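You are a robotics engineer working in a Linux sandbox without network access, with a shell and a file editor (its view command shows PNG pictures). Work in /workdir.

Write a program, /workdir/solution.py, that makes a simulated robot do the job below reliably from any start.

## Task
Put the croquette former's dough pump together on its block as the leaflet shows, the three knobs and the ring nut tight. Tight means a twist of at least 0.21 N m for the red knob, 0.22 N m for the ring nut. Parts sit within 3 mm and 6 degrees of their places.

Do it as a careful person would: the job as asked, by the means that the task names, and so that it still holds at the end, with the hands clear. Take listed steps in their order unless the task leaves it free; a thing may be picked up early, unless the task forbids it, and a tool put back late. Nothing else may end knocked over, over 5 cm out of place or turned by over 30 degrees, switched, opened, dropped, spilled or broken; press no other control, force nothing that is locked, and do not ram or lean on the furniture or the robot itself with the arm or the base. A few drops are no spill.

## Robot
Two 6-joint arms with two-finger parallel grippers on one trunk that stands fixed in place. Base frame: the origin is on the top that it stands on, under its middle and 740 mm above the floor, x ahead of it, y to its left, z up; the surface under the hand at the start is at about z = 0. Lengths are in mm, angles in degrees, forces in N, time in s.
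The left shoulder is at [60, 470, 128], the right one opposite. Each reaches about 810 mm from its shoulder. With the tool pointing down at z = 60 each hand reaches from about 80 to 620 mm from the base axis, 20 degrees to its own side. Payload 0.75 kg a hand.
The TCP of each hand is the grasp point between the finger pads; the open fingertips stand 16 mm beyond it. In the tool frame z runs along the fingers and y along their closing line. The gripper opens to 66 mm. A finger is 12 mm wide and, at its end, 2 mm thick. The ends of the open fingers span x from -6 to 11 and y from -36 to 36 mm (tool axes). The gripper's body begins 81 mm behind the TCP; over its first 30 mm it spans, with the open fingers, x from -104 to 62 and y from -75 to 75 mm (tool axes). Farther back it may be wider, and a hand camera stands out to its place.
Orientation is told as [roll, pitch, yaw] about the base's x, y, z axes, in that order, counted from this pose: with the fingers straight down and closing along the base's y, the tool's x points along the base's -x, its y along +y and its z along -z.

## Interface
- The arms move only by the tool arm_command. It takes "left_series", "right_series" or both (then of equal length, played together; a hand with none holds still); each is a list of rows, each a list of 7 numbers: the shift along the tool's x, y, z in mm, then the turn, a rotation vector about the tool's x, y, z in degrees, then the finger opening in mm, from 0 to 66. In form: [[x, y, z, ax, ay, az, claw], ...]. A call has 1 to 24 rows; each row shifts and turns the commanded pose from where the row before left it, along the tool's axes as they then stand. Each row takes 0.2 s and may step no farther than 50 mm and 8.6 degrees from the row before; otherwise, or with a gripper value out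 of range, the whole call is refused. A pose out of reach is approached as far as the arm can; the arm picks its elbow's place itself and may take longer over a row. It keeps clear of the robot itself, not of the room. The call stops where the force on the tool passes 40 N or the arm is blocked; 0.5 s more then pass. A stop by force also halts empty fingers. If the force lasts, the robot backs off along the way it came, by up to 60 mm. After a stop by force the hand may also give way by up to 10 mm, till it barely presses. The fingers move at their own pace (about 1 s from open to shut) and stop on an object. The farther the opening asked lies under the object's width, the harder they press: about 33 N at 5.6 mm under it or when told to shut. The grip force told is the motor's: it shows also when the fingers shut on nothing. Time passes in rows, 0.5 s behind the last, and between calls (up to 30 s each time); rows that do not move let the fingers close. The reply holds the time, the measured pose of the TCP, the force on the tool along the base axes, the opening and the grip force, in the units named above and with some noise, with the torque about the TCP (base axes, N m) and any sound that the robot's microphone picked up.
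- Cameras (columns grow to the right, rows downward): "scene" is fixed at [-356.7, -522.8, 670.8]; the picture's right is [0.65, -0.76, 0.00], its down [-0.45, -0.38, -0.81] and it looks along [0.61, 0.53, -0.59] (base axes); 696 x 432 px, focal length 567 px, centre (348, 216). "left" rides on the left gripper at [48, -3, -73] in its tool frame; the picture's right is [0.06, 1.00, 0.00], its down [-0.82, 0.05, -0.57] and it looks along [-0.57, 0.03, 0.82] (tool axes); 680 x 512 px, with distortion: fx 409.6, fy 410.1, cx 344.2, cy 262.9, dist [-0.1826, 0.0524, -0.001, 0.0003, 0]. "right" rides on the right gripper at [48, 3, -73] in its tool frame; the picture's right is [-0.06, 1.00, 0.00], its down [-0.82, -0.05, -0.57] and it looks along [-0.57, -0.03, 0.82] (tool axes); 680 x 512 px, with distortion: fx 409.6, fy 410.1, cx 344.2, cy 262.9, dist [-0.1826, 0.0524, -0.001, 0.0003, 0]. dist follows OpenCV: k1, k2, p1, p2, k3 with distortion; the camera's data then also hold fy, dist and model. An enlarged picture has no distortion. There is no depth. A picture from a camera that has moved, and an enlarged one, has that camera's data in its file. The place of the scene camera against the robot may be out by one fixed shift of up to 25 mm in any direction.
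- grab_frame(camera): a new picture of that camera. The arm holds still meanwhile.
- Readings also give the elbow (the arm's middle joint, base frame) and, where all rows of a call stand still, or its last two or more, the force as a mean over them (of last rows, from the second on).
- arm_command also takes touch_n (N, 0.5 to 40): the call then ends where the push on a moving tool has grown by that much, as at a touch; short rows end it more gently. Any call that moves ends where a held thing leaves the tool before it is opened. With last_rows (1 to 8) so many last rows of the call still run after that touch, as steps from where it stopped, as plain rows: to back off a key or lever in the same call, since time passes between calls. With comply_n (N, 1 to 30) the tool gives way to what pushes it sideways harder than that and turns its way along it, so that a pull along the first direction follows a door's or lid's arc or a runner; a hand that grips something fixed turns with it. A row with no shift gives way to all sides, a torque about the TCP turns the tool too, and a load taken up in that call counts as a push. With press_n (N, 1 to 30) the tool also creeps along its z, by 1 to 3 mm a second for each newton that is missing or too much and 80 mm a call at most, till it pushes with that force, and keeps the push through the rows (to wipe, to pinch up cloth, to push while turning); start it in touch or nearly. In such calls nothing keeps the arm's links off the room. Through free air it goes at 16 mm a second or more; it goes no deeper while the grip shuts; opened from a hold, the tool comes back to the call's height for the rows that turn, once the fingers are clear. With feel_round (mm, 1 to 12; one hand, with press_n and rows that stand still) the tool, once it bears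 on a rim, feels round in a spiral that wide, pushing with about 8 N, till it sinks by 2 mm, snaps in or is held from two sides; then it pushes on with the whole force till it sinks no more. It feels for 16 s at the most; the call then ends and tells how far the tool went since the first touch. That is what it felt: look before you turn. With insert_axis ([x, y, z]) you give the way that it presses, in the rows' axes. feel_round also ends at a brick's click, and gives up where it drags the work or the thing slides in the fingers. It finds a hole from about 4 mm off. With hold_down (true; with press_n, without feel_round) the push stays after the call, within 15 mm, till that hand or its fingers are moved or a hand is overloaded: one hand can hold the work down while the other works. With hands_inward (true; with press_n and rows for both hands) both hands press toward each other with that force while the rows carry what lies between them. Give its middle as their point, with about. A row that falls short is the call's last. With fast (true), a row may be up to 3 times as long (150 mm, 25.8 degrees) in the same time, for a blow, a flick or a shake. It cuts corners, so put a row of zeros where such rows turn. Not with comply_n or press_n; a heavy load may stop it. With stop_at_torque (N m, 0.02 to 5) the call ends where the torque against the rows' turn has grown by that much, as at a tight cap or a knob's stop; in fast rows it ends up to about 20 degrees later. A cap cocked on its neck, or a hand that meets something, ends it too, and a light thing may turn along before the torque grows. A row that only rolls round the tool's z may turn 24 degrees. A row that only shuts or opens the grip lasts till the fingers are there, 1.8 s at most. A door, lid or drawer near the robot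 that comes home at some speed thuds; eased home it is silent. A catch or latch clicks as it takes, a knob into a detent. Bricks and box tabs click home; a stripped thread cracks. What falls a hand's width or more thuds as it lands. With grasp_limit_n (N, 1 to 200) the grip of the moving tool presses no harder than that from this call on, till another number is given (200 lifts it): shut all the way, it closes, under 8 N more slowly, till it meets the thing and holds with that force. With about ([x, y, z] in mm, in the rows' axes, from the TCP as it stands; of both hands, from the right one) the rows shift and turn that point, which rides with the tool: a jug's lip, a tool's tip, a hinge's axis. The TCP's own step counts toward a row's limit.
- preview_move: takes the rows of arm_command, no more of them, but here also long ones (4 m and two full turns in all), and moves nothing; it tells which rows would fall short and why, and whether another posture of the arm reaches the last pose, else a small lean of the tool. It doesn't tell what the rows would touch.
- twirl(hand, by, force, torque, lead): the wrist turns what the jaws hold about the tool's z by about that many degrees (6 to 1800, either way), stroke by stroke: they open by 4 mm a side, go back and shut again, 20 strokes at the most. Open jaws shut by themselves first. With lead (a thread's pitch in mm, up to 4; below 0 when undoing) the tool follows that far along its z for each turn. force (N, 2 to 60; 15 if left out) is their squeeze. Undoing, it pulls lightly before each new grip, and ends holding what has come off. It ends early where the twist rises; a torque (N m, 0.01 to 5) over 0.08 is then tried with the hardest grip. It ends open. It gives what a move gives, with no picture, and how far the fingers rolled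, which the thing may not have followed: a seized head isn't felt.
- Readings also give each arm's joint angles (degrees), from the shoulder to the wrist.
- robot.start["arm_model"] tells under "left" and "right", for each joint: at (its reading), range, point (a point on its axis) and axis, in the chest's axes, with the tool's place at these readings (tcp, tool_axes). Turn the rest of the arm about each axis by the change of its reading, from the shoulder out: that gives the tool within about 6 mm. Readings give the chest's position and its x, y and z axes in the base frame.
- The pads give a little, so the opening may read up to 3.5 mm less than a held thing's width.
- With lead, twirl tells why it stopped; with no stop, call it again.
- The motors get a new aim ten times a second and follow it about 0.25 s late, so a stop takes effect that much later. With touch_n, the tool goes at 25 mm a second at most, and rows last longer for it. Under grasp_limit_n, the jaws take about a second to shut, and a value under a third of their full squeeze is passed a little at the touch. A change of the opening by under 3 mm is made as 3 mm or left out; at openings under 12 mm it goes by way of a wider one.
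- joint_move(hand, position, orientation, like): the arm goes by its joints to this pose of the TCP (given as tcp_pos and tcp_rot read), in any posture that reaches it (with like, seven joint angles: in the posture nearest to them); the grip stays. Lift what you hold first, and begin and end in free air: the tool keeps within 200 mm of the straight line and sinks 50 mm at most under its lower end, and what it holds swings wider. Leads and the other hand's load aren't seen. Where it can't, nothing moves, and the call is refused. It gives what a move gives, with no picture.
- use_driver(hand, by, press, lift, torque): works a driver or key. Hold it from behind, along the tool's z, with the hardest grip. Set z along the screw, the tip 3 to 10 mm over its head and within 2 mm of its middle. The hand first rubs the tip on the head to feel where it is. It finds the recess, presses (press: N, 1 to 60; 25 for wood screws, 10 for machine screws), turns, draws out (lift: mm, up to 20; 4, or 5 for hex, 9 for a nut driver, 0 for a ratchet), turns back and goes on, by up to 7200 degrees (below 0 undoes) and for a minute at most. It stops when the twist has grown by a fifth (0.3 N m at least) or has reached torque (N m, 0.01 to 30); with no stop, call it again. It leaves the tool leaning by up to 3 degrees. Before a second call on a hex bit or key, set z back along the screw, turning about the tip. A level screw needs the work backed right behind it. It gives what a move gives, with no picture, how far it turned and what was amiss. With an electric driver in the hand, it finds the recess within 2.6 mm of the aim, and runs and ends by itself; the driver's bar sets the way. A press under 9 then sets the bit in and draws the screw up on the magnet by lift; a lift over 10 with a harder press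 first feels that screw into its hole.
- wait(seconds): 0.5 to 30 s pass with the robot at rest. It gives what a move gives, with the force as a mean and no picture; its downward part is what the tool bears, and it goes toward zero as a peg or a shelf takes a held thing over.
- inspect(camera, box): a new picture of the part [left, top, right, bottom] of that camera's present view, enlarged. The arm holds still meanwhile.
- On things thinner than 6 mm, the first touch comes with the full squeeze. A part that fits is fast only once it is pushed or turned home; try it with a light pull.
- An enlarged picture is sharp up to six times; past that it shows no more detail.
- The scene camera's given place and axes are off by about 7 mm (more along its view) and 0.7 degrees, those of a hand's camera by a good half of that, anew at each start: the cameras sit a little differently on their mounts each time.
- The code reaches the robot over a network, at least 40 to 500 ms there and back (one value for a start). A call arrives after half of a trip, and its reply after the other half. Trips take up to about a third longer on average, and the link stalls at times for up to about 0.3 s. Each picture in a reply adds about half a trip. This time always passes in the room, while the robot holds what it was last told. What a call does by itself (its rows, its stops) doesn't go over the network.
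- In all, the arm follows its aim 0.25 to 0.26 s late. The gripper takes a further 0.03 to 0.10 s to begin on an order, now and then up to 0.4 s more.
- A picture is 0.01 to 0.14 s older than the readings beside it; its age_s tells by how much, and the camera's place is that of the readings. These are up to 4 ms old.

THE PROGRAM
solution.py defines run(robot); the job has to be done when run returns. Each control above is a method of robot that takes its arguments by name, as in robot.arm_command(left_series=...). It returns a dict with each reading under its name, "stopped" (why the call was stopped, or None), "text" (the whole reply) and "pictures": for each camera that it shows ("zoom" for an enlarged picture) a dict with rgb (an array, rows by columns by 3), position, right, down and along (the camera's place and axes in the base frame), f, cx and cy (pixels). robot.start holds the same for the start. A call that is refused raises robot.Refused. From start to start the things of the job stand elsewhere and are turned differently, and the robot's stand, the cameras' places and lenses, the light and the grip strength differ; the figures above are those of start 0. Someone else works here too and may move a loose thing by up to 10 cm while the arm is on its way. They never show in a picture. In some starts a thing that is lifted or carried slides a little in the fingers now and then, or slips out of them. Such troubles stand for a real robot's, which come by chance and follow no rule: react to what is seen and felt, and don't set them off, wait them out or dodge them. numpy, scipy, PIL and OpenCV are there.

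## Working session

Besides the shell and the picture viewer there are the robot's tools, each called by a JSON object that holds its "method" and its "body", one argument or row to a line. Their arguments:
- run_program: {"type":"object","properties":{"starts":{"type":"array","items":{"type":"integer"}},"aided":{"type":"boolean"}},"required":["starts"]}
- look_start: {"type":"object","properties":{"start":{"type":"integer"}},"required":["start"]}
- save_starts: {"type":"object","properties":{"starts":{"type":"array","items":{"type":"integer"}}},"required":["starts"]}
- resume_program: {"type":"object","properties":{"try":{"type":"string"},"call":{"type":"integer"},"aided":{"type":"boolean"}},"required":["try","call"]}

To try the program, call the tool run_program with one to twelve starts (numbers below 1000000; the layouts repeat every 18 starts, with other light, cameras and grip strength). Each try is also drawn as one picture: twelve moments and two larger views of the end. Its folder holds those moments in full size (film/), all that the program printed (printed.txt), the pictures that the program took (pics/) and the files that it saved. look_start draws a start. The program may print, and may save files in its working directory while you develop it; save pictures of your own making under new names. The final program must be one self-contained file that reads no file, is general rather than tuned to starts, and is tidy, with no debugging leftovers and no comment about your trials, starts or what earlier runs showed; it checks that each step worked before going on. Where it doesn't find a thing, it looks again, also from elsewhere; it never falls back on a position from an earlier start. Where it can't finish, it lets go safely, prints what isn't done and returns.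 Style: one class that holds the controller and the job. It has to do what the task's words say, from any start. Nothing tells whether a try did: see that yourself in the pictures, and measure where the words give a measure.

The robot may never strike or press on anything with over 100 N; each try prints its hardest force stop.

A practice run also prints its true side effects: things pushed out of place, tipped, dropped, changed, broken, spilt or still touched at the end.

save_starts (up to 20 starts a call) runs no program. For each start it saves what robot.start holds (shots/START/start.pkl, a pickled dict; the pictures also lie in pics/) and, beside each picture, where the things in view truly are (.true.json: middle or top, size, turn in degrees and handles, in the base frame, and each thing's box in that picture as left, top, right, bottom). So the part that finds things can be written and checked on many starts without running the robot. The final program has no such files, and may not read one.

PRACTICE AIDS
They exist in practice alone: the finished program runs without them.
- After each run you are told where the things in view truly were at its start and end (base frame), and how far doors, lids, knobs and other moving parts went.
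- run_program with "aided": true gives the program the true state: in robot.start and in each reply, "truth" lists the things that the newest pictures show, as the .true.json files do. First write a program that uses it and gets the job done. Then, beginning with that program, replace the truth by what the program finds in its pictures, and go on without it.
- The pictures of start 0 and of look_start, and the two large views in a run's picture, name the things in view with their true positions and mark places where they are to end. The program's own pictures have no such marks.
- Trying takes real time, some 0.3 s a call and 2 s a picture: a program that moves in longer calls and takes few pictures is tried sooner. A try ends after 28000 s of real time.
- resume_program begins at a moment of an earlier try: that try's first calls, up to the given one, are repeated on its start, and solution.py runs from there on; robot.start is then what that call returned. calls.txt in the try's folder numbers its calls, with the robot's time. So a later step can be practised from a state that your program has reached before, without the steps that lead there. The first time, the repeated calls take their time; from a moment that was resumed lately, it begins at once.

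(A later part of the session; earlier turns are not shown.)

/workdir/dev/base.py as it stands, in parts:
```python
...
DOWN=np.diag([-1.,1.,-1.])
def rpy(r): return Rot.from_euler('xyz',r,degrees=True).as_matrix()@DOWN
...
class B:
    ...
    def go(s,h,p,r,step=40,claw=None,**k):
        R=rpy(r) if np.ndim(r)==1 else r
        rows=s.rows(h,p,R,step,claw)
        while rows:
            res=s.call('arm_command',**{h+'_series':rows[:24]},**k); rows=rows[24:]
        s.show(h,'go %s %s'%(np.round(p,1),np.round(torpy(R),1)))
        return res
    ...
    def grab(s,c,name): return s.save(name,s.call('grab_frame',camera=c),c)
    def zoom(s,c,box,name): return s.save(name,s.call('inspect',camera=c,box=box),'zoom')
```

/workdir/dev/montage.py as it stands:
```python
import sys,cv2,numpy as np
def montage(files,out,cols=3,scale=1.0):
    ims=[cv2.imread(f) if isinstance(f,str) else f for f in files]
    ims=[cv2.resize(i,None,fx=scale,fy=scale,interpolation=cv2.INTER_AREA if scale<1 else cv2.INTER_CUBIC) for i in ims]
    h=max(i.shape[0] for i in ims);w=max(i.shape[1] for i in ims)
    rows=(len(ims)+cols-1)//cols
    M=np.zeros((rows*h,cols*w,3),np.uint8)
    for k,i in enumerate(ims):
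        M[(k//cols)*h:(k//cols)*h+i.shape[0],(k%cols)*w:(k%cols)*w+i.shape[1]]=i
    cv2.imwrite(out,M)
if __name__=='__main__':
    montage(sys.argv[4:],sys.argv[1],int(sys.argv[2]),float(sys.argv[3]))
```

```bash
cd /workdir; ls -R runs/002_start0; cut -c1-600 runs/002_start0/printed.txt; cat runs/002_start0/calls.txt | cut -c1-300; cd runs/002_start0; python3 ../../dev/montage.py ../../view/a.png 2 1 $(find . -name 'sz[0-3].png' | sort)
```

```text
runs/002_start0:
calls.txt
film
film.png
l0.pkl
l0.png
pics
printed.txt
solution.py
sz0.pkl
sz0.png
sz1.pkl
sz1.png
sz2.pkl
sz2.png
sz3.pkl
sz3.png
sz4.pkl
sz4.png
sz5.pkl
sz5.png

runs/002_start0/film:
00_0s.png
01_0s.png
02_4s.png
03_4s.png
04_4s.png
05_4s.png
06_9s.png
07_9s.png
08_9s.png
09_9s.png
10_12s.png
11_12s.png

runs/002_start0/pics:
000_left.json
000_left.png
000_right.json
000_right.png
000_scene.json
000_scene.png
003_scene.json
003_scene.png
004_zoom.json
004_zoom.png
005_zoom.json
005_zoom.png
006_zoom.json
006_zoom.png
007_zoom.json
007_zoom.png
008_zoom.json
008_zoom.png
009_zoom.json
009_zoom.png
011_left.json
011_left.png
[{"name": "gear shaft", "centre": [268.0, -157.0, 28.0], "size": [10.0, 10.0, 47.0], "yaw": -87.0, "tilt": 0, "foot_top_z": [4.0, 51.0]}, {"name": "pump gear", "centre": [313.0, -309.0, 16.0], "size": [49.0, 49.0, 32.0], "yaw": 154.0, "tilt": 0, "foot_top_z": [0.0, 32.0]}, {"name": "gear shaft", "centre": [272.0, -217.0, 28.0], "size": [10.0, 10.0, 47.0], "yaw": -87.0, "tilt": 0, "foot_top_z": [4.0, 51.0]}, {"name": "pump gear", "centre": [146.0, -18.0, 16.0], "size": [49.0, 49.0, 32.0], "yaw": 122.0, "tilt": 0, "foot_top_z": [0.0, 32.0]}, {"name": "pump cover", "centre": [145.0, 268.0, 17.0],
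go [ 300 -400  260] [0. 0. 0.] t 1.6 [301.9, -399.8, 261.2] [0.3, 0.1, -0.2] F [2.3, 1.7, 1.6] T [0.02, -0.04, -0.01] w 65.9 0.2 None
t: 1.6
left_tcp_pos: [336.9, 104.2, 233.8]
left_tcp_rot: [1.0, 0.7, -0.4]
left_force: [0.2, -0.4, 0.8]
left_wrist_torque: [0.0, -0.02, 0.0]
left_gripper_width: 65.9
left_grasp_force: 0.0
left_joint angles: [52.8, 21.9, 0.0, 58.7, 0.0, 100.7, 52.4]
left_elbow: [161.3, 337.2, 384.1]
right_tcp_pos: [301.9, -399.8, 261.2]
right_tcp_rot: [0.3, 0.1, -0.2]
right_force: [2.3, 1.7, 1.6]
right_wrist_torque: [0.02, -0.04, -0.01]
right_gripper_width: 65.9
right_grasp_force: 0.2
right_joint angles: [15.9, -19.9, 0.0, 104.1, 0.3, 95.9, 16.1]
right_elbow: [16.0, -482.9, 430.1]
right joints allow a turn about the tool's z of: [160.0, -190.0]
chest position: [0.1, -0.0, 127.9]
chest axes: [[1.0, 0.0, 0.0], [0.0, 1.0, 0.0], [0.0, 0.0, 1.0]]
['stopped', 'text', 't', 'left_tcp_pos', 'left_tcp_rot', 'left_force', 'left_wrist_torque', 'left_gripper_width', 'left_grasp_force', 'left_joint angles', 'left_elbow', 'right_tcp_pos', 'right_tcp_rot', 'right_force', 'right_wrist_torque', 'right_gripper_width', 'right_grasp_force', 'right_joint angles', 'right_elbow', "right joints allow a turn about the tool's z of", 'chest position', 'chest axes', 'truth', 'pictures'] []
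go [300 400 260] [0. 0. 0.] t 3.9 [301.3, 398.7, 258.5] [-0.8, -0.1, 0.3] F [2.3, -0.6, 2.3] T [-0.03, -0.01, 0.06] w 65.9 0.0 None
taken ['stopped', 'text', 'taken', 'truth', 'pictures']
{'position': array([-356.7, -522.8,  670.8]), 'right': array([ 0.6512, -0.7589,  0.    ]), 'down': array([-0.4482, -0.3846, -0.8069]), 'along': array([ 0.6124,  0.5255, -0.5906]), 'f': 2720.8, 'cx': -45.6, 'cy': 844.8, 'age_s': 0.047, 'rgb': (432, 696, 3)}
{'position': array([-356.7, -522.8,  670.8]), 'right': array([ 0.6512, -0.7589,  0.    ]), 'down': array([-0.4482, -0.3846, -0.8069]), 'along': array([ 0.6124,  0.5255, -0.5906]), 'f': 2448.7, 'cx': -351.8, 'cy': 760.3, 'age_s': 0.037, 'rgb': (432, 696, 3)}
{'position': array([-356.7, -522.8,  670.8]), 'right': array([ 0.6512, -0.7589,  0.    ]), 'down': array([-0.4482, -0.3846, -0.8069]), 'along': array([ 0.6124,  0.5255, -0.5906]), 'f': 2720.8, 'cx': 26.4, 'cy': 556.8, 'age_s': 0.027, 'rgb': (432, 696, 3)}
{'position': array([-356.7, -522.8,  670.8]), 'right': array([ 0.6512, -0.7589,  0.    ]), 'down': array([-0.4482, -0.3846, -0.8069]), 'along': array([ 0.6124,  0.5255, -0.5906]), 'f': 2226.1, 'cx': -268.6, 'cy': 377.0, 'age_s': 0.05, 'rgb': (432, 696, 3)}
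{'position': array([-356.7, -522.8,  670.8]), 'right': array([ 0.6512, -0.7589,  0.    ]), 'down': array([-0.4482, -0.3846, -0.8069]), 'along': array([ 0.6124,  0.5255, -0.5906]), 'f': 2226.1, 'cx': 281.2, 'cy': 141.4, 'age_s': 0.05, 'rgb': (432, 696, 3)}
{'position': array([-356.7, -522.8,  670.8]), 'right': array([ 0.6512, -0.7589,  0.    ]), 'down': array([-0.4482, -0.3846, -0.8069]), 'along': array([ 0.6124,  0.5255, -0.5906]), 'f': 4081.2, 'cx': 1305.6, 'cy': 223.2, 'age_s': 0.03, 'rgb': (432, 696, 3)}
('inspect', {'camera': 'scene', 'box': [170, 185, 260, 245]}, {'stopped': None, 'text': '7.20 times; it has an f, cx and cy of its own', '7.20 times; it has an f, cx and cy of its own': '', 'truth': [{'name': 'gear shaft', 'centre': [268.0, -157.0, 28.0], 'size': [10.0, 10.0, 47.0], 'yaw': -87.0, 'tilt': 0, 'foot_top_z': [4.0, 51.0]}, {'name': 'pump gear', 'centre': [313.0, -309.0, 16.0], 'size': [49.0, 49.0, 32.0], 'yaw': 154.0, 'tilt': 0, 'foot_top_z': [0.0, 32.0]}, {'name': 'gear shaft', 'centre': [272.0, -217.0, 28.0], 'size': [10.0, 10.0, 47.0], 'yaw': -87.0, 'tilt': 0, 'foot_top_z': [4.0
go [350   0 260] [  0. -20.   0.] t 8.3 [344.2, 3.8, 257.4] [0.8, -19.9, -0.5] F [-0.4, 1.4, 0.0] T [0.01, 0.05, 0.02] w 65.9 0.0 None
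go [350   0 260] [  0. -20.   0.] t 9.3 [344.7, 3.5, 257.4] [0.7, -20.0, -0.5] F [-0.8, -0.2, 0.6] T [0.05, 0.05, 0.0] w 65.9 0.1 None
go [350   0 260] [  0. -20.   0.] t 10.2 [344.6, 3.2, 256.0] [0.9, -20.0, -0.5] F [-0.7, 3.0, -0.6] T [-0.03, 0.05, -0.01] w 65.9 0.1 None
still t 11.2 [344.6, 3.1, 256.1] [0.9, -20.0, -0.5] F [-1.1, 1.9, -1.1] T [-0.04, -0.02, 0.0] w 65.9 0.0 None
still t 12.2 [344.7, 3.1, 256.1] [0.8, -20.0, -0.5] F [-0.9, 2.2, 0.1] T [-0.03, 0.01, 0.01] w 65.9 0.1 None
1 1.6 s arm_command
2 3.9 s arm_command
3 4.0 s grab_frame
4 4.1 s inspect
5 4.3 s inspect
6 4.5 s inspect
7 4.7 s inspect
8 4.9 s inspect
9 5.1 s inspect
10 8.3 s arm_command
11 8.4 s grab_frame
12 9.3 s arm_command
13 10.2 s arm_command
14 11.2 s arm_command
15 12.2 s arm_command
```

View /workdir/view/a.png

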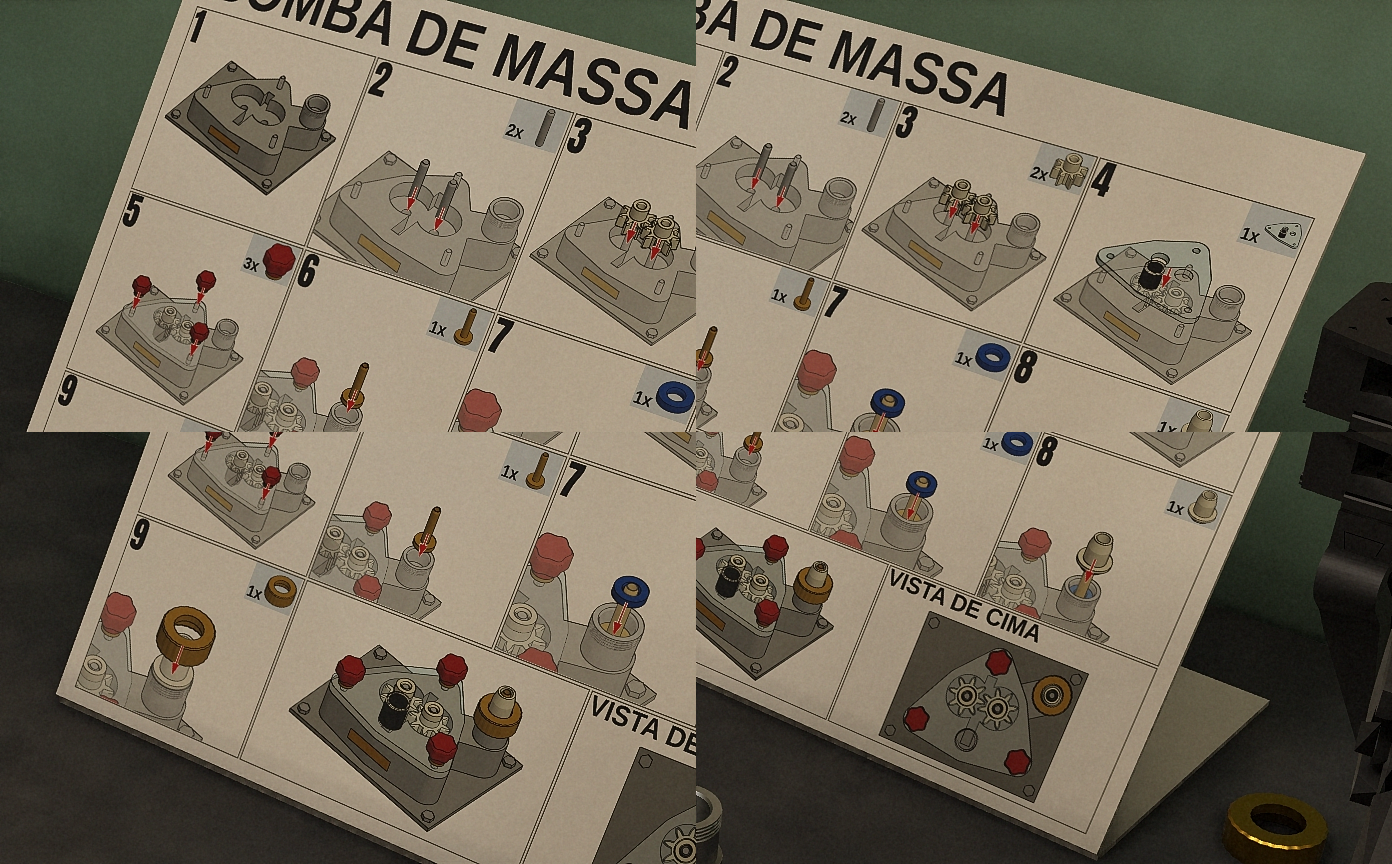

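```bash
cd /workdir/runs/002_start0; python3 ../../dev/montage.py ../../view/a.png 2 1.3 sz4.png sz5.png l0.png pics/003_scene.png
```

```text
(no output)
```

View /workdir/view/a.png

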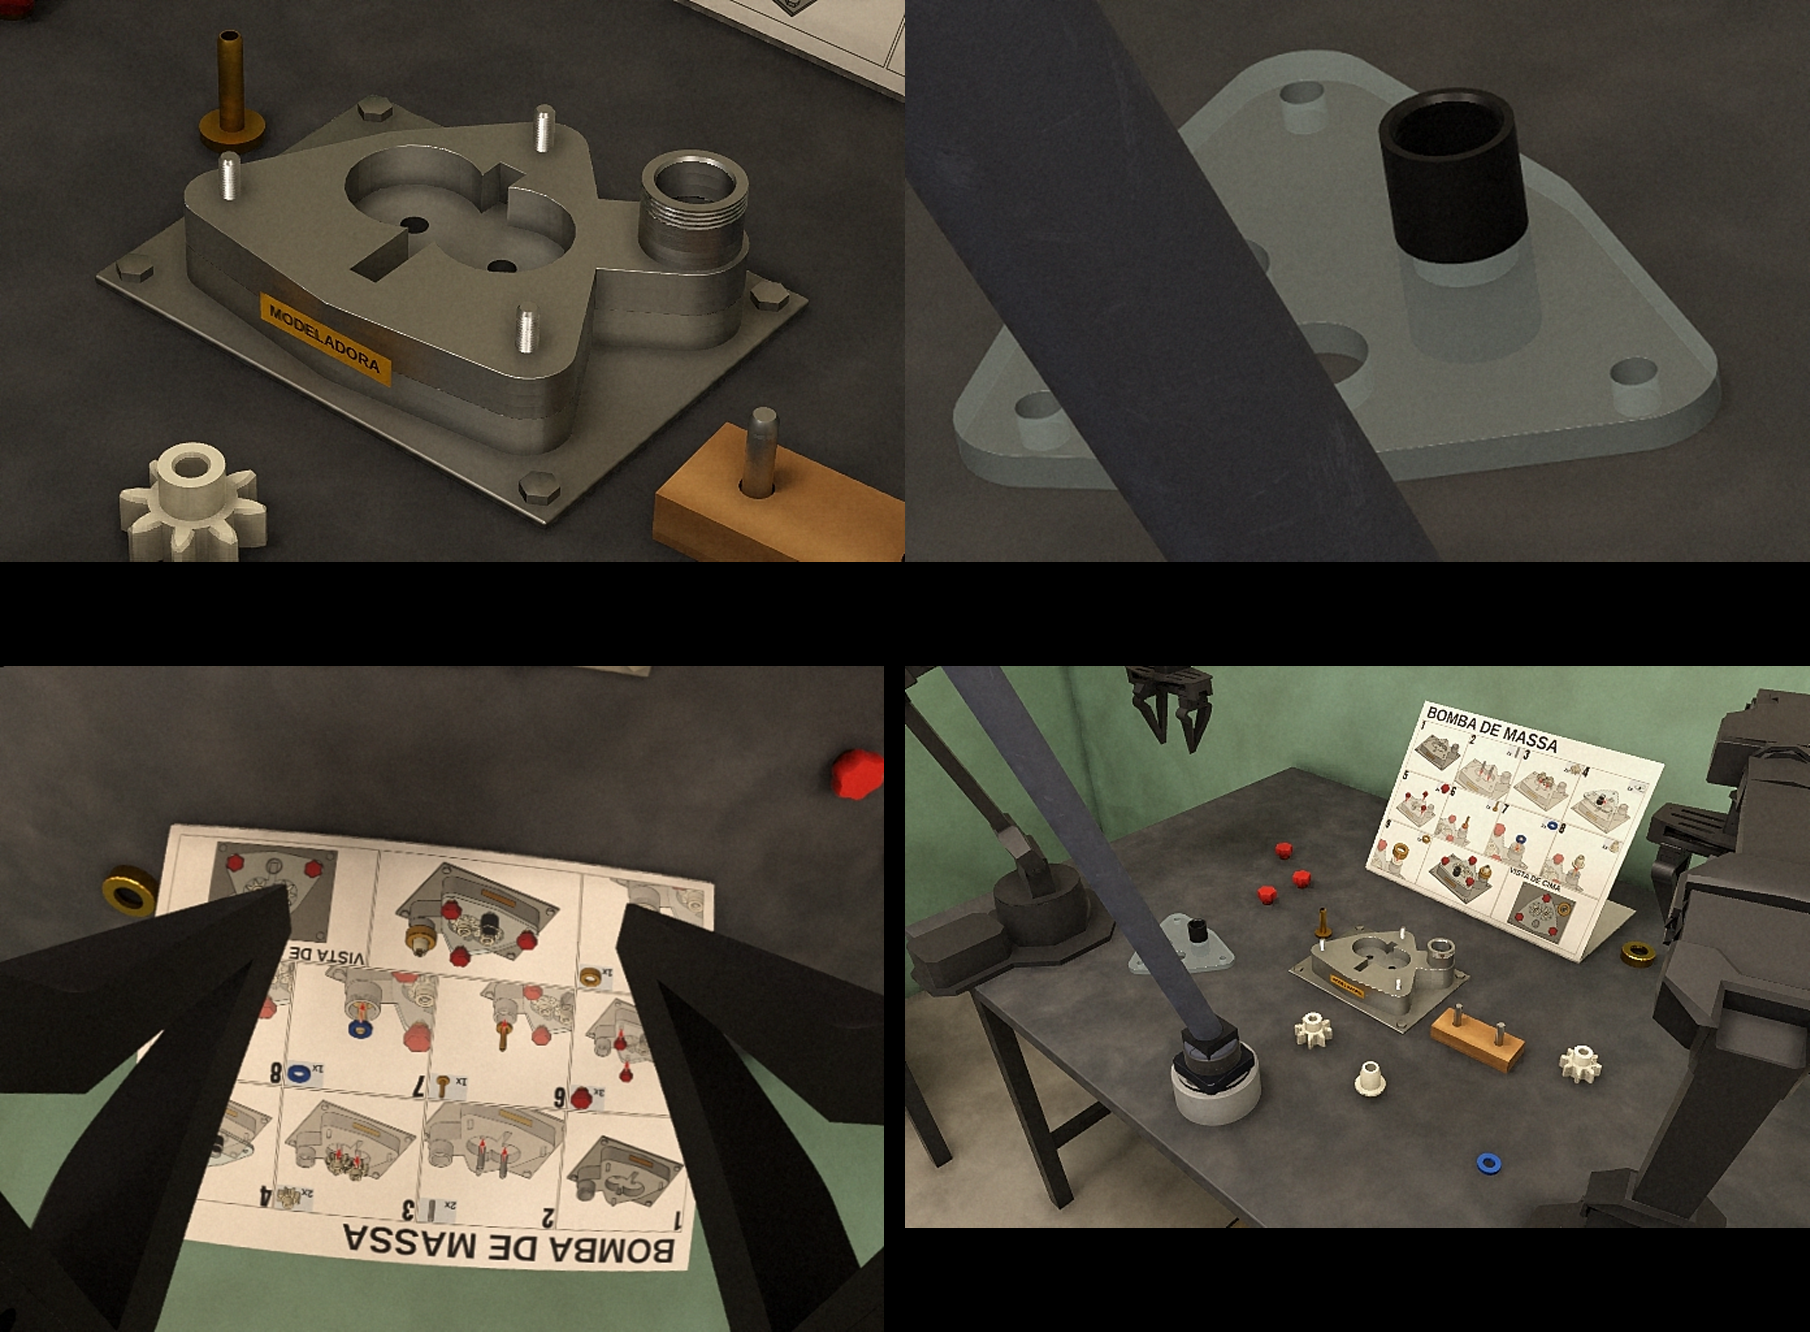

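```bash
cd /workdir; python3 - <<'E'
import json,collections
d=collections.defaultdict(set)
for s in range(18):
    for c in ['scene','left','right']:
        for t in json.load(open(f'/workdir/shots/{s}/pics/000_{c}.true.json'))['things']:
            d[t['name']].add((tuple(t['size']),tuple(t['foot_top_z']),t['tilt'],tuple(sorted(t.keys()))))
for k,v in d.items(): print(k,v)
import pickle
for s in range(18):
    st=pickle.load(open(f'shots/{s}/start.pkl','rb'))
    p=st['pictures']
    print(s,st['left_tcp_pos'],st['left_tcp_rot'],st['right_tcp_pos'],st['right_tcp_rot'],p['left']['f'],p['left']['cx'],p['left']['cy'],p['left']['dist'],p['right']['f'],p['scene']['f'],p['scene']['position'], st['arm_model']['left']['point'][1],st['chest position'])
E
cat > dev/e2.py <<'E'
CAM=np.array([48,0,-73.])
def view(b,h,target,dist,yaw,pitch,name,zoom=None,ang=20):
    R=rpy([0,0,yaw])@DOWN@rpy([0,pitch,0])
    a=np.radians(ang)
    d=R@np.array([-np.sin(a),0,np.cos(a)])
    cam=np.array(target)-d*dist
    b.go(h,cam-R@CAM,R)
    b.grab(h,name)
    if zoom is not None:
        b.zoom(h,zoom,name+'z')
def run(robot):
    b=B(robot)
    b.go('right',[300,-400,260],[0,0,0])
    C=[300,0,30]
    k=0
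    for yaw,pitch,dist in [(0,0,260),(0,15,260),(-45,0,240),(-90,0,240),(-90,-25,260),(-135,0,240),(45,0,240),(0,-25,260)]:
        view(b,'left',C,dist,yaw,pitch,'bl%d'%k,[170,10,510,266]); k+=1
    for nm,t in [('tube',[326,130,20]),('knob',[337,265,12]),('cover',[145,268,10])]:
        for j,(yaw,pitch) in enumerate([(-60,15),(-60,-35)]):
            view(b,'left',t,190 if nm!='cover' else 260,yaw if nm!='cover' else -120,pitch,'%s%d'%(nm,j),[250,90,440,230] if nm!='cover' else [130,0,550,300])
    b.go('left',[300,400,260],[0,0,0])
    for yaw,pitch,dist in [(0,0,260),(45,0,240),(90,0,240),(90,-30,260),(135,0,240)]:
        view(b,'right',C,dist,yaw,pitch,'bl%d'%k,[170,10,510,266]); k+=1
    for nm,t in [('gear',[146,-18,16]),('nozzle',[123,-132,18]),('seal',[119,-300,3]),('shaft',[270,-187,25]),('nut',[584,-268,8])]:
        for j,(yaw,pitch) in enumerate([(70,15),(70,-35)]):
            if nm=='seal' and j==1: pitch=-20
            view(b,'right',t,190,yaw if nm!='nut' else 20,pitch,'%s%d'%(nm,j),[250,90,440,230])
    pickle.dump(b.log,open('log.pkl','wb'))
E
cat dev/base.py dev/e2.py > solution.py
```

```text
gear shaft {((10.0, 10.0, 47.0), (4.0, 51.0), 0, ('box', 'centre', 'foot_top_z', 'name', 'size', 'tilt', 'yaw')), ((10.0, 10.0, 47.0), (4.0, 51.0), 0, ('centre', 'foot_top_z', 'name', 'size', 'tilt', 'yaw'))}
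pump gear {((49.0, 49.0, 32.0), (0.0, 32.0), 0, ('box', 'centre', 'foot_top_z', 'name', 'size', 'tilt', 'yaw')), ((49.0, 49.0, 32.0), (0.0, 32.0), 0, ('centre', 'foot_top_z', 'name', 'size', 'tilt', 'yaw'))}
pump cover {((170.0, 141.0, 34.0), (0.0, 34.0), 0, ('centre', 'foot_top_z', 'name', 'size', 'tilt', 'yaw')), ((170.0, 141.0, 34.0), (0.0, 34.0), 0, ('box', 'centre', 'foot_top_z', 'name', 'size', 'tilt', 'yaw'))}
filling tube {((26.0, 26.0, 48.0), (0.0, 48.0), 0, ('centre', 'foot_top_z', 'name', 'size', 'tilt', 'yaw')), ((26.0, 26.0, 48.0), (0.0, 48.0), 0, ('box', 'centre', 'foot_top_z', 'name', 'size', 'tilt', 'yaw'))}
nozzle seal {((25.0, 25.0, 5.0), (0.0, 5.0), 0, ('centre', 'foot_top_z', 'name', 'size', 'tilt', 'yaw')), ((25.0, 25.0, 5.0), (0.0, 5.0), 0, ('box', 'centre', 'foot_top_z', 'name', 'size', 'tilt', 'yaw'))}
dough nozzle {((36.0, 36.0, 36.0), (0.0, 36.0), 0, ('centre', 'foot_top_z', 'name', 'size', 'tilt', 'yaw')), ((36.0, 36.0, 36.0), (0.0, 36.0), 0, ('box', 'centre', 'foot_top_z', 'name', 'size', 'tilt', 'yaw'))}
red knob {((30.0, 31.0, 23.0), (0.0, 23.0), 0, ('box', 'centre', 'foot_top_z', 'name', 'size', 'tilt', 'yaw')), ((30.0, 31.0, 23.0), (0.0, 23.0), 0, ('centre', 'foot_top_z', 'name', 'size', 'tilt', 'yaw'))}
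ring nut {((48.0, 48.0, 16.0), (0.0, 16.0), 0, ('centre', 'foot_top_z', 'name', 'size', 'tilt', 'yaw')), ((48.0, 48.0, 16.0), (0.0, 16.0), 0, ('box', 'centre', 'foot_top_z', 'name', 'size', 'tilt', 'yaw'))}
shaft block {((110.0, 45.0, 20.0), (0.0, 20.0), 0, ('centre', 'foot_top_z', 'name', 'size', 'tilt', 'yaw')), ((110.0, 45.0, 20.0), (0.0, 20.0), 0, ('box', 'centre', 'foot_top_z', 'name', 'size', 'tilt', 'yaw'))}
leaflet {((420.0, 193.0, 265.0), (0.0, 265.0), 0, ('box', 'centre', 'foot_top_z', 'name', 'size', 'tilt', 'yaw'))}
0 [336.9, 104.2, 233.8] [1.0, 0.7, -0.4] [344.8, -235.3, 235.3] [-0.7, 0.8, 0.2] 409.6 344.2 262.9 [-0.1826  0.0524 -0.001   0.0003  0.    ] 409.6 566.8 [-356.7 -522.8  670.8] [60.0, 470.0, 0.0] [0.1, -0.0, 127.9]
1 [346.1, 66.6, 233.4] [1.0, 0.7, -0.3] [290.0, -203.0, 303.6] [-0.9, 0.8, 0.3] 409.6 344.2 262.9 [-0.1826  0.0524 -0.001   0.0003  0.    ] 409.6 489.7 [-84.1 512.1 836.3] [60.0, 470.0, 0.0] [-0.2, 0.1, 127.8]
2 [284.2, 49.1, 266.9] [1.1, 0.6, -0.3] [329.8, -256.9, 266.4] [-0.7, 0.9, 0.2] 409.6 344.2 262.9 [-0.1826  0.0524 -0.001   0.0003  0.    ] 409.6 593.5 [-660.1  831.  1390.3] [60.0, 470.0, 0.0] [0.1, 0.1, 128.2]
3 [336.4, 107.1, 261.0] [1.1, 0.8, -0.3] [319.8, -148.6, 233.8] [-1.0, 0.8, 0.4] 409.6 344.2 262.9 [-0.1826  0.0524 -0.001   0.0003  0.    ] 409.6 593.5 [-149.1  -63.3 1346.6] [60.0, 470.0, 0.0] [-0.0, -0.1, 128.0]
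4 [287.8, 26.7, 269.9] [0.5, 0.2, -0.4] [338.3, -244.9, 235.3] [-0.7, 0.9, 0.2] 409.6 344.2 262.9 [-0.1826  0.0524 -0.001   0.0003  0.    ] 409.6 451.1 [ 73.3 643.7 778.6] [60.0, 470.0, 0.0] [0.1, -0.0, 128.0]
5 [340.3, 92.7, 233.2] [1.0, 0.8, -0.4] [306.8, -174.1, 235.0] [-0.9, 0.8, 0.3] 409.6 344.2 262.9 [-0.1826  0.0524 -0.001   0.0003  0.    ] 409.6 463.1 [ 125.   109.8 1078. ] [60.0, 470.0, 0.0] [-0.1, 0.2, 127.9]
6 [344.3, 76.0, 233.2] [1.0, 0.8, -0.4] [358.3, -298.6, 236.1] [-0.5, 0.8, 0.2] 409.6 344.2 262.9 [-0.1826  0.0524 -0.001   0.0003  0.    ] 409.6 511.5 [-81.6 432.8 935.9] [60.0, 470.0, 0.0] [0.1, 0.0, 128.1]
7 [342.0, 83.6, 233.2] [1.1, 0.9, -0.4] [343.5, -237.0, 235.4] [-0.7, 0.9, 0.2] 409.6 344.2 262.9 [-0.1826  0.0524 -0.001   0.0003  0.    ] 409.6 531.5 [ 53.4 538.9 912.3] [60.0, 470.0, 0.0] [0.0, 0.0, 127.9]
8 [300.0, 471.2, 320.4] [-0.1, 1.1, 0.1] [351.3, -450.9, 326.6] [-0.2, 1.0, 0.0] 409.6 344.2 262.9 [-0.1826  0.0524 -0.001   0.0003  0.    ] 409.6 593.5 [-299.2  758.2 1086.4] [60.0, 470.0, 0.0] [0.1, 0.0, 128.0]
9 [276.1, 83.2, 269.0] [1.0, 0.7, -0.4] [329.4, -124.8, 234.5] [-0.9, 0.8, 0.3] 409.6 344.2 262.9 [-0.1826  0.0524 -0.001   0.0003  0.    ] 409.6 538.0 [147.6 747.7 670.7] [60.0, 470.0, 0.0] [0.0, 0.1, 128.0]
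10 [339.9, 96.8, 233.9] [1.0, 0.7, -0.4] [305.6, -176.8, 284.3] [-0.7, 0.8, 0.4] 409.6 344.2 262.9 [-0.1826  0.0524 -0.001   0.0003  0.    ] 409.6 593.5 [ -63.9  808.9 1026.6] [60.0, 470.0, 0.0] [-0.0, 0.2, 127.9]
11 [304.8, 180.4, 279.7] [0.8, 0.7, -0.2] [327.1, -133.2, 266.9] [-1.0, 0.8, 0.3] 409.6 344.2 262.9 [-0.1826  0.0524 -0.001   0.0003  0.    ] 409.6 593.5 [-180.4  503.6  844.1] [60.0, 470.0, 0.0] [0.1, 0.0, 127.9]
12 [331.7, 120.7, 233.7] [1.0, 0.8, -0.4] [318.9, -150.7, 234.3] [-0.9, 0.8, 0.3] 409.6 344.2 262.9 [-0.1826  0.0524 -0.001   0.0003  0.    ] 409.6 502.7 [-339.3 -491.4  696.5] [60.0, 470.0, 0.0] [-0.0, -0.1, 127.9]
13 [308.3, 173.3, 235.0] [0.9, 0.8, -0.2] [322.7, -141.6, 257.5] [-0.9, 0.8, 0.4] 409.6 344.2 262.9 [-0.1826  0.0524 -0.001   0.0003  0.    ] 409.6 593.5 [ -64.8  832.2 1026.8] [60.0, 470.0, 0.0] [0.0, -0.2, 128.1]
14 [395.0, 471.5, 202.6] [-0.1, 1.0, 0.0] [300.7, -433.7, 356.8] [-0.2, 0.9, 0.0] 409.6 344.2 262.9 [-0.1826  0.0524 -0.001   0.0003  0.    ] 409.6 557.9 [-288.1  590.7 1177.7] [60.0, 470.0, 0.0] [-0.1, 0.1, 128.0]
15 [287.5, 17.9, 232.7] [1.2, 0.6, -0.5] [279.0, -217.5, 303.8] [-0.6, 0.8, 0.3] 409.6 344.2 262.9 [-0.1826  0.0524 -0.001   0.0003  0.    ] 409.6 593.5 [ -29.3 -865.3 1038.9] [60.0, 470.0, 0.0] [-0.1, -0.1, 128.0]
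16 [319.7, 151.1, 286.7] [0.9, 0.8, -0.4] [317.4, -153.2, 234.6] [-0.9, 0.8, 0.4] 409.6 344.2 262.9 [-0.1826  0.0524 -0.001   0.0003  0.    ] 409.6 476.3 [  5.3 496.9 865.8] [60.0, 470.0, 0.0] [-0.0, 0.2, 128.1]
17 [306.2, 177.4, 235.2] [0.9, 0.7, -0.3] [337.9, -95.4, 233.2] [-0.9, 0.7, 0.4] 409.6 344.2 262.9 [-0.1826  0.0524 -0.001   0.0003  0.    ] 409.6 593.5 [-274.3 -585.4  654.5] [60.0, 470.0, 0.0] [0.0, -0.0, 127.9]
```

{"method": "run_program", "body": {
  "starts": [0]
}}

```text
start 0: the program ran to its end; ended at 74 s after 89 calls; force stops 0; side effects: none; picture: runs/003_start0/film.png
truly, at the start (base frame, mm): gear shaft middle [268.0, -157.0, 28.0], turned -87.0 degrees; pump gear middle [313.0, -309.0, 16.0], turned 154.0 degrees; gear shaft middle [272.0, -217.0, 28.0], turned -87.0 degrees; pump gear middle [146.0, -18.0, 16.0], turned 122.0 degrees; pump cover middle [145.0, 268.0, 17.0], turned 81.0 degrees; filling tube middle [326.0, 130.0, 24.0], turned 161.0 degrees; nozzle seal middle [119.0, -300.0, 3.0], turned -151.0 degrees; dough nozzle middle [123.0, -132.0, 18.0], turned -121.0 degrees; red knob middle [337.0, 265.0, 12.0], turned 37.0 degrees; red knob middle [412.0, 257.0, 12.0], turned 120.0 degrees; red knob middle [465.0, 353.0, 12.0], turned -119.0 degrees; ring nut middle [584.0, -268.0, 8.0], turned 153.0 degrees; shaft block middle [270.0, -187.0, 10.0], turned -87.0 degrees; leaflet middle [617.0, -2.0, 133.0], turned -92.0 degrees
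truly, at the end (base frame, mm): gear shaft middle [268.0, -157.0, 28.0], turned -87.0 degrees; pump gear middle [313.0, -309.0, 16.0], turned 154.0 degrees; gear shaft middle [272.0, -217.0, 28.0], turned -87.0 degrees; pump gear middle [146.0, -18.0, 16.0], turned 122.0 degrees; pump cover middle [145.0, 268.0, 17.0], turned 81.0 degrees; filling tube middle [420.0, 162.0, 24.0], turned 167.0 degrees; nozzle seal middle [119.0, -300.0, 3.0], turned -151.0 degrees; dough nozzle middle [123.0, -132.0, 18.0], turned -121.0 degrees; red knob middle [337.0, 265.0, 12.0], turned 37.0 degrees; red knob middle [412.0, 257.0, 12.0], turned 120.0 degrees; red knob middle [465.0, 353.0, 12.0], turned -119.0 degrees; ring nut middle [584.0, -268.0, 8.0], turned 153.0 degrees; shaft block middle [270.0, -187.0, 10.0], turned -87.0 degrees; leaflet middle [647.0, 3.0, 133.0], turned -84.0 degrees
 [0.6, 2.3, -2.2] T [-0.02, 0.04, 0.03] w 65.9 0.1 None
go [210.9 382.1 126.9] [   0.  -35. -120.] t 36.7 [213.4, 377.4, 131.7] [0.7, -34.8, -120.6] F [0.9, 0.2, 0.9] T [0.07, -0.03, 0.03] w 65.9 0.0 None
go [300 400 260] [0. 0. 0.] t 40.9 [298.5, 401.6, 252.7] [-0.7, 1.0, -0.5] F [-1.3, 2.0, -2.1] T [-0.01, -0.01, -0.06] w 65.9 0.1 None
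go [259.1   0.  201.3] [0. 0. 0.] t 43.7 [259.7, -1.5, 196.4] [-0.8, -0.2, 0.2] F [-1.8, -5.7, -2.3] T [-0.02, 0.03, 0.04] w 65.9 0.1 None
go [275.9 -24.1 182.5] [ 0.  0. 45.] t 45.9 [274.7, -18.7, 175.6] [-0.7, 0.4, 44.7] F [1.1, 5.3, 0.2] T [0.05, -0.02, 0.0] w 65.9 0.0 None
go [300.  -34.1 182.5] [ 0.  0. 90.] t 48.1 [300.7, -36.4, 180.5] [0.6, 0.3, 89.9] F [1.1, 3.1, 1.2] T [0.04, -0.03, -0.03] w 65.9 0.1 None
go [ 300.  -121.1  157.9] [  0. -30.  90.] t 49.9 [301.9, -119.7, 162.9] [-0.3, -30.5, 90.7] F [2.4, 2.2, -0.6] T [-0.01, 0.02, -0.02] w 65.9 0.1 None
go [324.1 -24.1 182.5] [  0.   0. 135.] t 52.4 [322.6, -28.6, 186.6] [-0.6, -0.5, 134.4] F [-3.4, -5.0, -2.8] T [0.02, 0.02, 0.0] w 65.9 0.1 None
go [149.7  -7.7 122.3] [ 0. 15. 70.] t 55.2 [169.6, -7.8, 131.1] [0.0, 13.3, 76.3] F [0.1, 0.9, 1.7] T [0.02, 0.02, 0.02] w 65.9 0.0 None
go [120.5 -88.   92.7] [  0. -35.  70.] t 56.4 [169.5, -7.9, 130.9] [0.0, 13.3, 76.3] F [0.6, 0.7, 1.7] T [-0.03, 0.01, 0.05] w 65.9 0.1 None
go [ 126.7 -121.7  124.3] [ 0. 15. 70.] t 57.6 [169.4, -8.0, 130.7] [0.0, 13.4, 76.3] F [0.4, 0.4, 0.4] T [-0.01, -0.04, 0.04] w 65.9 0.1 None
go [  97.5 -202.    94.7] [  0. -35.  70.] t 58.8 [169.4, -8.0, 130.6] [0.0, 13.4, 76.3] F [0.6, -0.3, 0.4] T [0.0, -0.03, 0.03] w 65.9 0.0 None
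go [ 122.7 -289.7  109.3] [ 0. 15. 70.] t 61.4 [120.7, -285.2, 108.1] [0.1, 14.9, 69.8] F [0.0, 1.5, 0.1] T [-0.01, 0.0, -0.07] w 65.9 0.0 None
go [ 101.2 -348.9   96.4] [  0. -20.  70.] t 63.4 [100.9, -350.4, 97.9] [0.0, -20.3, 70.1] F [-0.6, 0.1, 1.6] T [0.03, -0.02, -0.03] w 65.9 0.0 None
go [ 273.7 -176.7  131.3] [ 0. 15. 70.] t 65.9 [269.1, -182.0, 126.4] [0.5, 15.4, 70.4] F [-1.9, -3.0, -1.5] T [0.03, 0.03, -0.05] w 65.9 0.1 None
go [ 244.5 -257.   101.7] [  0. -35.  70.] t 68.3 [247.9, -252.6, 104.1] [-0.6, -34.9, 70.7] F [1.7, 1.7, 0.6] T [0.0, 0.0, 0.0] w 65.9 0.0 None
go [ 594.3 -264.3  114.3] [ 0. 15. 20.] t 71.5 [558.7, -261.7, 109.0] [2.9, 11.1, 25.3] F [-3.1, -0.4, 1.4] T [0.0, -0.12, 0.09] w 65.9 0.1 None
go [ 514.  -293.5   84.7] [ -0. -35.  20.] t 74.0 [515.6, -295.1, 78.1] [-0.1, -34.2, 20.0] F [4.1, 2.2, -1.2] T [0.02, 0.0, 0.06] w 65.9 0.0 None
```

```bash
cd /workdir/runs/003_start0; head -18 printed.txt | cut -c1-200; python3 - <<'E'
import pickle
L=pickle.load(open('log.pkl','rb'))
for n,k,r in L:
    if n=='arm_command':
        ex=[l for l in r['text'].split('\n') if not l.startswith(('t:','left_','right_','chest'))]
        print(r['t'],ex)
E
python3 ../../dev/montage.py ../../view/a.png 3 1 bl{0,1,2,3,4,5,6,7,8}.png;python3 ../../dev/montage.py ../../view/b.png 3 1 bl{0,1,2,3,4,5,6,7,11}z.png
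```

```text
go [ 300 -400  260] [0. 0. 0.] t 1.6 [301.2, -399.6, 261.1] [0.3, 0.1, -0.2] F [2.2, 1.7, 1.6] T [0.02, -0.04, -0.01] w 65.9 0.2 None
go [259.1   0.  201.3] [0. 0. 0.] t 3.0 [257.0, 4.1, 201.2] [0.4, -0.1, -0.4] F [-2.5, 5.6, -1.4] T [0.04, 0.02, -0.02] w 65.9 0.0 None
go [304.8   0.  206.1] [ 0. 15.  0.] t 4.5 [291.3, -1.6, 206.9] [-0.3, 9.4, 0.7] F [-0.6, 1.7, -0.1] T [0.01, 0.0, 0.05] w 65.9 0.1 None
go [275.9  24.1 182.5] [  0.   0. -45.] t 6.7 [276.9, 23.6, 173.5] [0.1, 1.0, -44.7] F [3.5, -5.4, 0.9] T [0.02, 0.01, 0.05] w 65.9 0.0 None
go [300.   34.1 182.5] [  0.   0. -90.] t 8.9 [295.2, 33.3, 177.1] [-0.4, 0.8, -90.3] F [-0.2, 0.1, -1.5] T [-0.04, 0.02, 0.04] w 65.9 0.1 None
go [300.  109.5 168. ] [ -0. -25. -90.] t 10.7 [303.9, 109.0, 175.0] [0.5, -25.9, -90.9] F [2.6, -2.0, 0.0] T [0.03, 0.01, 0.05] w 65.9 0.0 None
go [324.1  24.1 182.5] [   0.    0. -135.] t 13.1 [324.0, 28.1, 185.6] [0.2, -0.6, -134.2] F [-3.7, 5.5, -2.1] T [0.0, -0.01, 0.04] w 65.9 0.1 None
go [275.9 -24.1 182.5] [ 0.  0. 45.] t 18.8 [275.7, -24.9, 183.5] [-0.5, -0.5, 44.1] F [-0.7, 2.4, -2.2] T [0.04, 0.0, -0.06] w 65.9 0.2 None
go [190.5   0.  168. ] [  0. -25.   0.] t 20.8 [226.3, -14.4, 166.0] [-1.9, -14.7, 20.0] F [1.1, -6.9, 0.8] T [0.05, 0.07, 0.03] w 65.9 0.1 None
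go [331.5 120.6 126.3] [  0.  15. -60.] t 24.0 [331.7, 122.6, 132.6] [-0.6, 14.1, -60.2] F [-2.4, 3.7, -0.9] T [-0.05, -0.01, 0.0] w 65.9 0.1 None
go [288.8 194.5  96.7] [  0. -35. -60.] t 26.4 [289.7, 190.8, 95.0] [-0.1, -34.6, -60.7] F [2.3, -2.0, 0.6] T [-0.01, 0.0, 0.01] w 65.9 0.1 None
go [342.5 255.6 118.3] [  0.  15. -60.] t 28.9 [339.2, 258.0, 120.1] [-0.4, 14.4, -59.8] F [-2.0, 2.4, -0.5] T [-0.01, 0.03, 0.0] w 65.9 0.0 None
go [299.8 329.5  88.7] [  0. -35. -60.] t 31.3 [303.6, 328.9, 89.2] [0.1, -34.9, -60.4] F [2.1, -1.3, 0.3] T [0.02, 0.03, -0.01] w 65.9 0.1 None
go [142.6 263.8 186.1] [   0.   15. -120.] t 34.2 [144.7, 268.6, 179.9] [1.0, 14.4, -117.6] F [0.6, 2.3, -2.2] T [-0.02, 0.04, 0.03] w 65.9 0.1 None
go [210.9 382.1 126.9] [   0.  -35. -120.] t 36.7 [213.4, 377.4, 131.7] [0.7, -34.8, -120.6] F [0.9, 0.2, 0.9] T [0.07, -0.03, 0.03] w 65.9 0.0 None
go [300 400 260] [0. 0. 0.] t 40.9 [298.5, 401.6, 252.7] [-0.7, 1.0, -0.5] F [-1.3, 2.0, -2.1] T [-0.01, -0.01, -0.06] w 65.9 0.1 None
go [259.1   0.  201.3] [0. 0. 0.] t 43.7 [259.7, -1.5, 196.4] [-0.8, -0.2, 0.2] F [-1.8, -5.7, -2.3] T [-0.02, 0.03, 0.04] w 65.9 0.1 None
go [275.9 -24.1 182.5] [ 0.  0. 45.] t 45.9 [274.7, -18.7, 175.6] [-0.7, 0.4, 44.7] F [1.1, 5.3, 0.2] T [0.05, -0.02, 0.0] w 65.9 0.0 None
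1.6 ["right joints allow a turn about the tool's z of: [160.0, -190.0]"]
3.0 ["left joints allow a turn about the tool's z of: [240.0, -100.0]"]
4.5 ['left hand out of reach, approached as far as the arm can: row 2 (row 2: the arm is stretched; short by 18.0 mm and 5.0 degrees)', "left joints allow a turn about the tool's z of: [240.0, -110.0]"]
6.7 ["left joints allow a turn about the tool's z of: [190.0, -150.0]"]
8.9 ["left joints allow a turn about the tool's z of: [140.0, -200.0]"]
10.7 ["left joints allow a turn about the tool's z of: [120.0, -220.0]"]
13.1 ["left joints allow a turn about the tool's z of: [100.0, -250.0]"]
18.8 ["left joints allow a turn about the tool's z of: [280.0, -60.0]"]
20.8 ["left hand out of reach, approached as far as the arm can: row 5 (row 5: the arm would meet the robot's body; short by 13.0 mm and 7.0 degrees)", "left joints allow a turn about the tool's z of: [270.0, -80.0]"]
24.0 ["left joints allow a turn about the tool's z of: [160.0, -180.0]"]
26.4 ["left joints allow a turn about the tool's z of: [140.0, -210.0]"]
28.9 ["left joints allow a turn about the tool's z of: [150.0, -190.0]"]
31.3 ["left joints allow a turn about the tool's z of: [90.0, -250.0]"]
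34.2 ["left hand out of reach, approached as far as the arm can: row 10 (row 10: the arm would meet the robot's body; short by 5.0 mm and 2.0 degrees)", "left joints allow a turn about the tool's z of: [130.0, -210.0]"]
36.7 ["left joints allow a turn about the tool's z of: [40.0, -300.0]"]
40.9 ["left joints allow a turn about the tool's z of: [190.0, -160.0]"]
43.7 ["right joints allow a turn about the tool's z of: [100.0, -240.0]"]
45.9 ["right joints allow a turn about the tool's z of: [150.0, -190.0]"]
48.1 ["right joints allow a turn about the tool's z of: [200.0, -140.0]"]
49.9 ["right joints allow a turn about the tool's z of: [230.0, -110.0]"]
52.4 ["right joints allow a turn about the tool's z of: [250.0, -100.0]"]
55.2 ["right hand out of reach, approached as far as the arm can: row 9 (row 9: the arm would meet the robot's body; short by 16.0 mm and 6.0 degrees)", "right joints allow a turn about the tool's z of: [170.0, 0.0]"]
56.4 ["right hand out of reach, approached as far as the arm can: row 1 (row 1: the arm would meet the robot's body; short by 15.0 mm and 7.0 degrees)", "right joints allow a turn about the tool's z of: [170.0, 0.0]"]
57.6 ["right hand out of reach, approached as far as the arm can: row 1 (row 1: the arm would meet the robot's body; short by 31.0 mm and 2.0 degrees)", "right joints allow a turn about the tool's z of: [170.0, 0.0]"]
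58.8 ["right hand out of reach, approached as far as the arm can: row 1 (row 1: the arm would meet the robot's body; short by 31.0 mm and 7.0 degrees)", "right joints allow a turn about the tool's z of: [170.0, 0.0]"]
61.4 ["right joints allow a turn about the tool's z of: [170.0, -170.0]"]
63.4 ["right joints allow a turn about the tool's z of: [10.0, -20.0]"]
65.9 ["right joints allow a turn about the tool's z of: [180.0, -160.0]"]
68.3 ["right joints allow a turn about the tool's z of: [230.0, -110.0]"]
71.5 ['right hand out of reach, approached as far as the arm can: row 9 (row 9: the arm is stretched; short by 34.0 mm and 7.0 degrees)', "right joints allow a turn about the tool's z of: [170.0, -170.0]"]
74.0 ["right joints allow a turn about the tool's z of: [170.0, -180.0]"]
```

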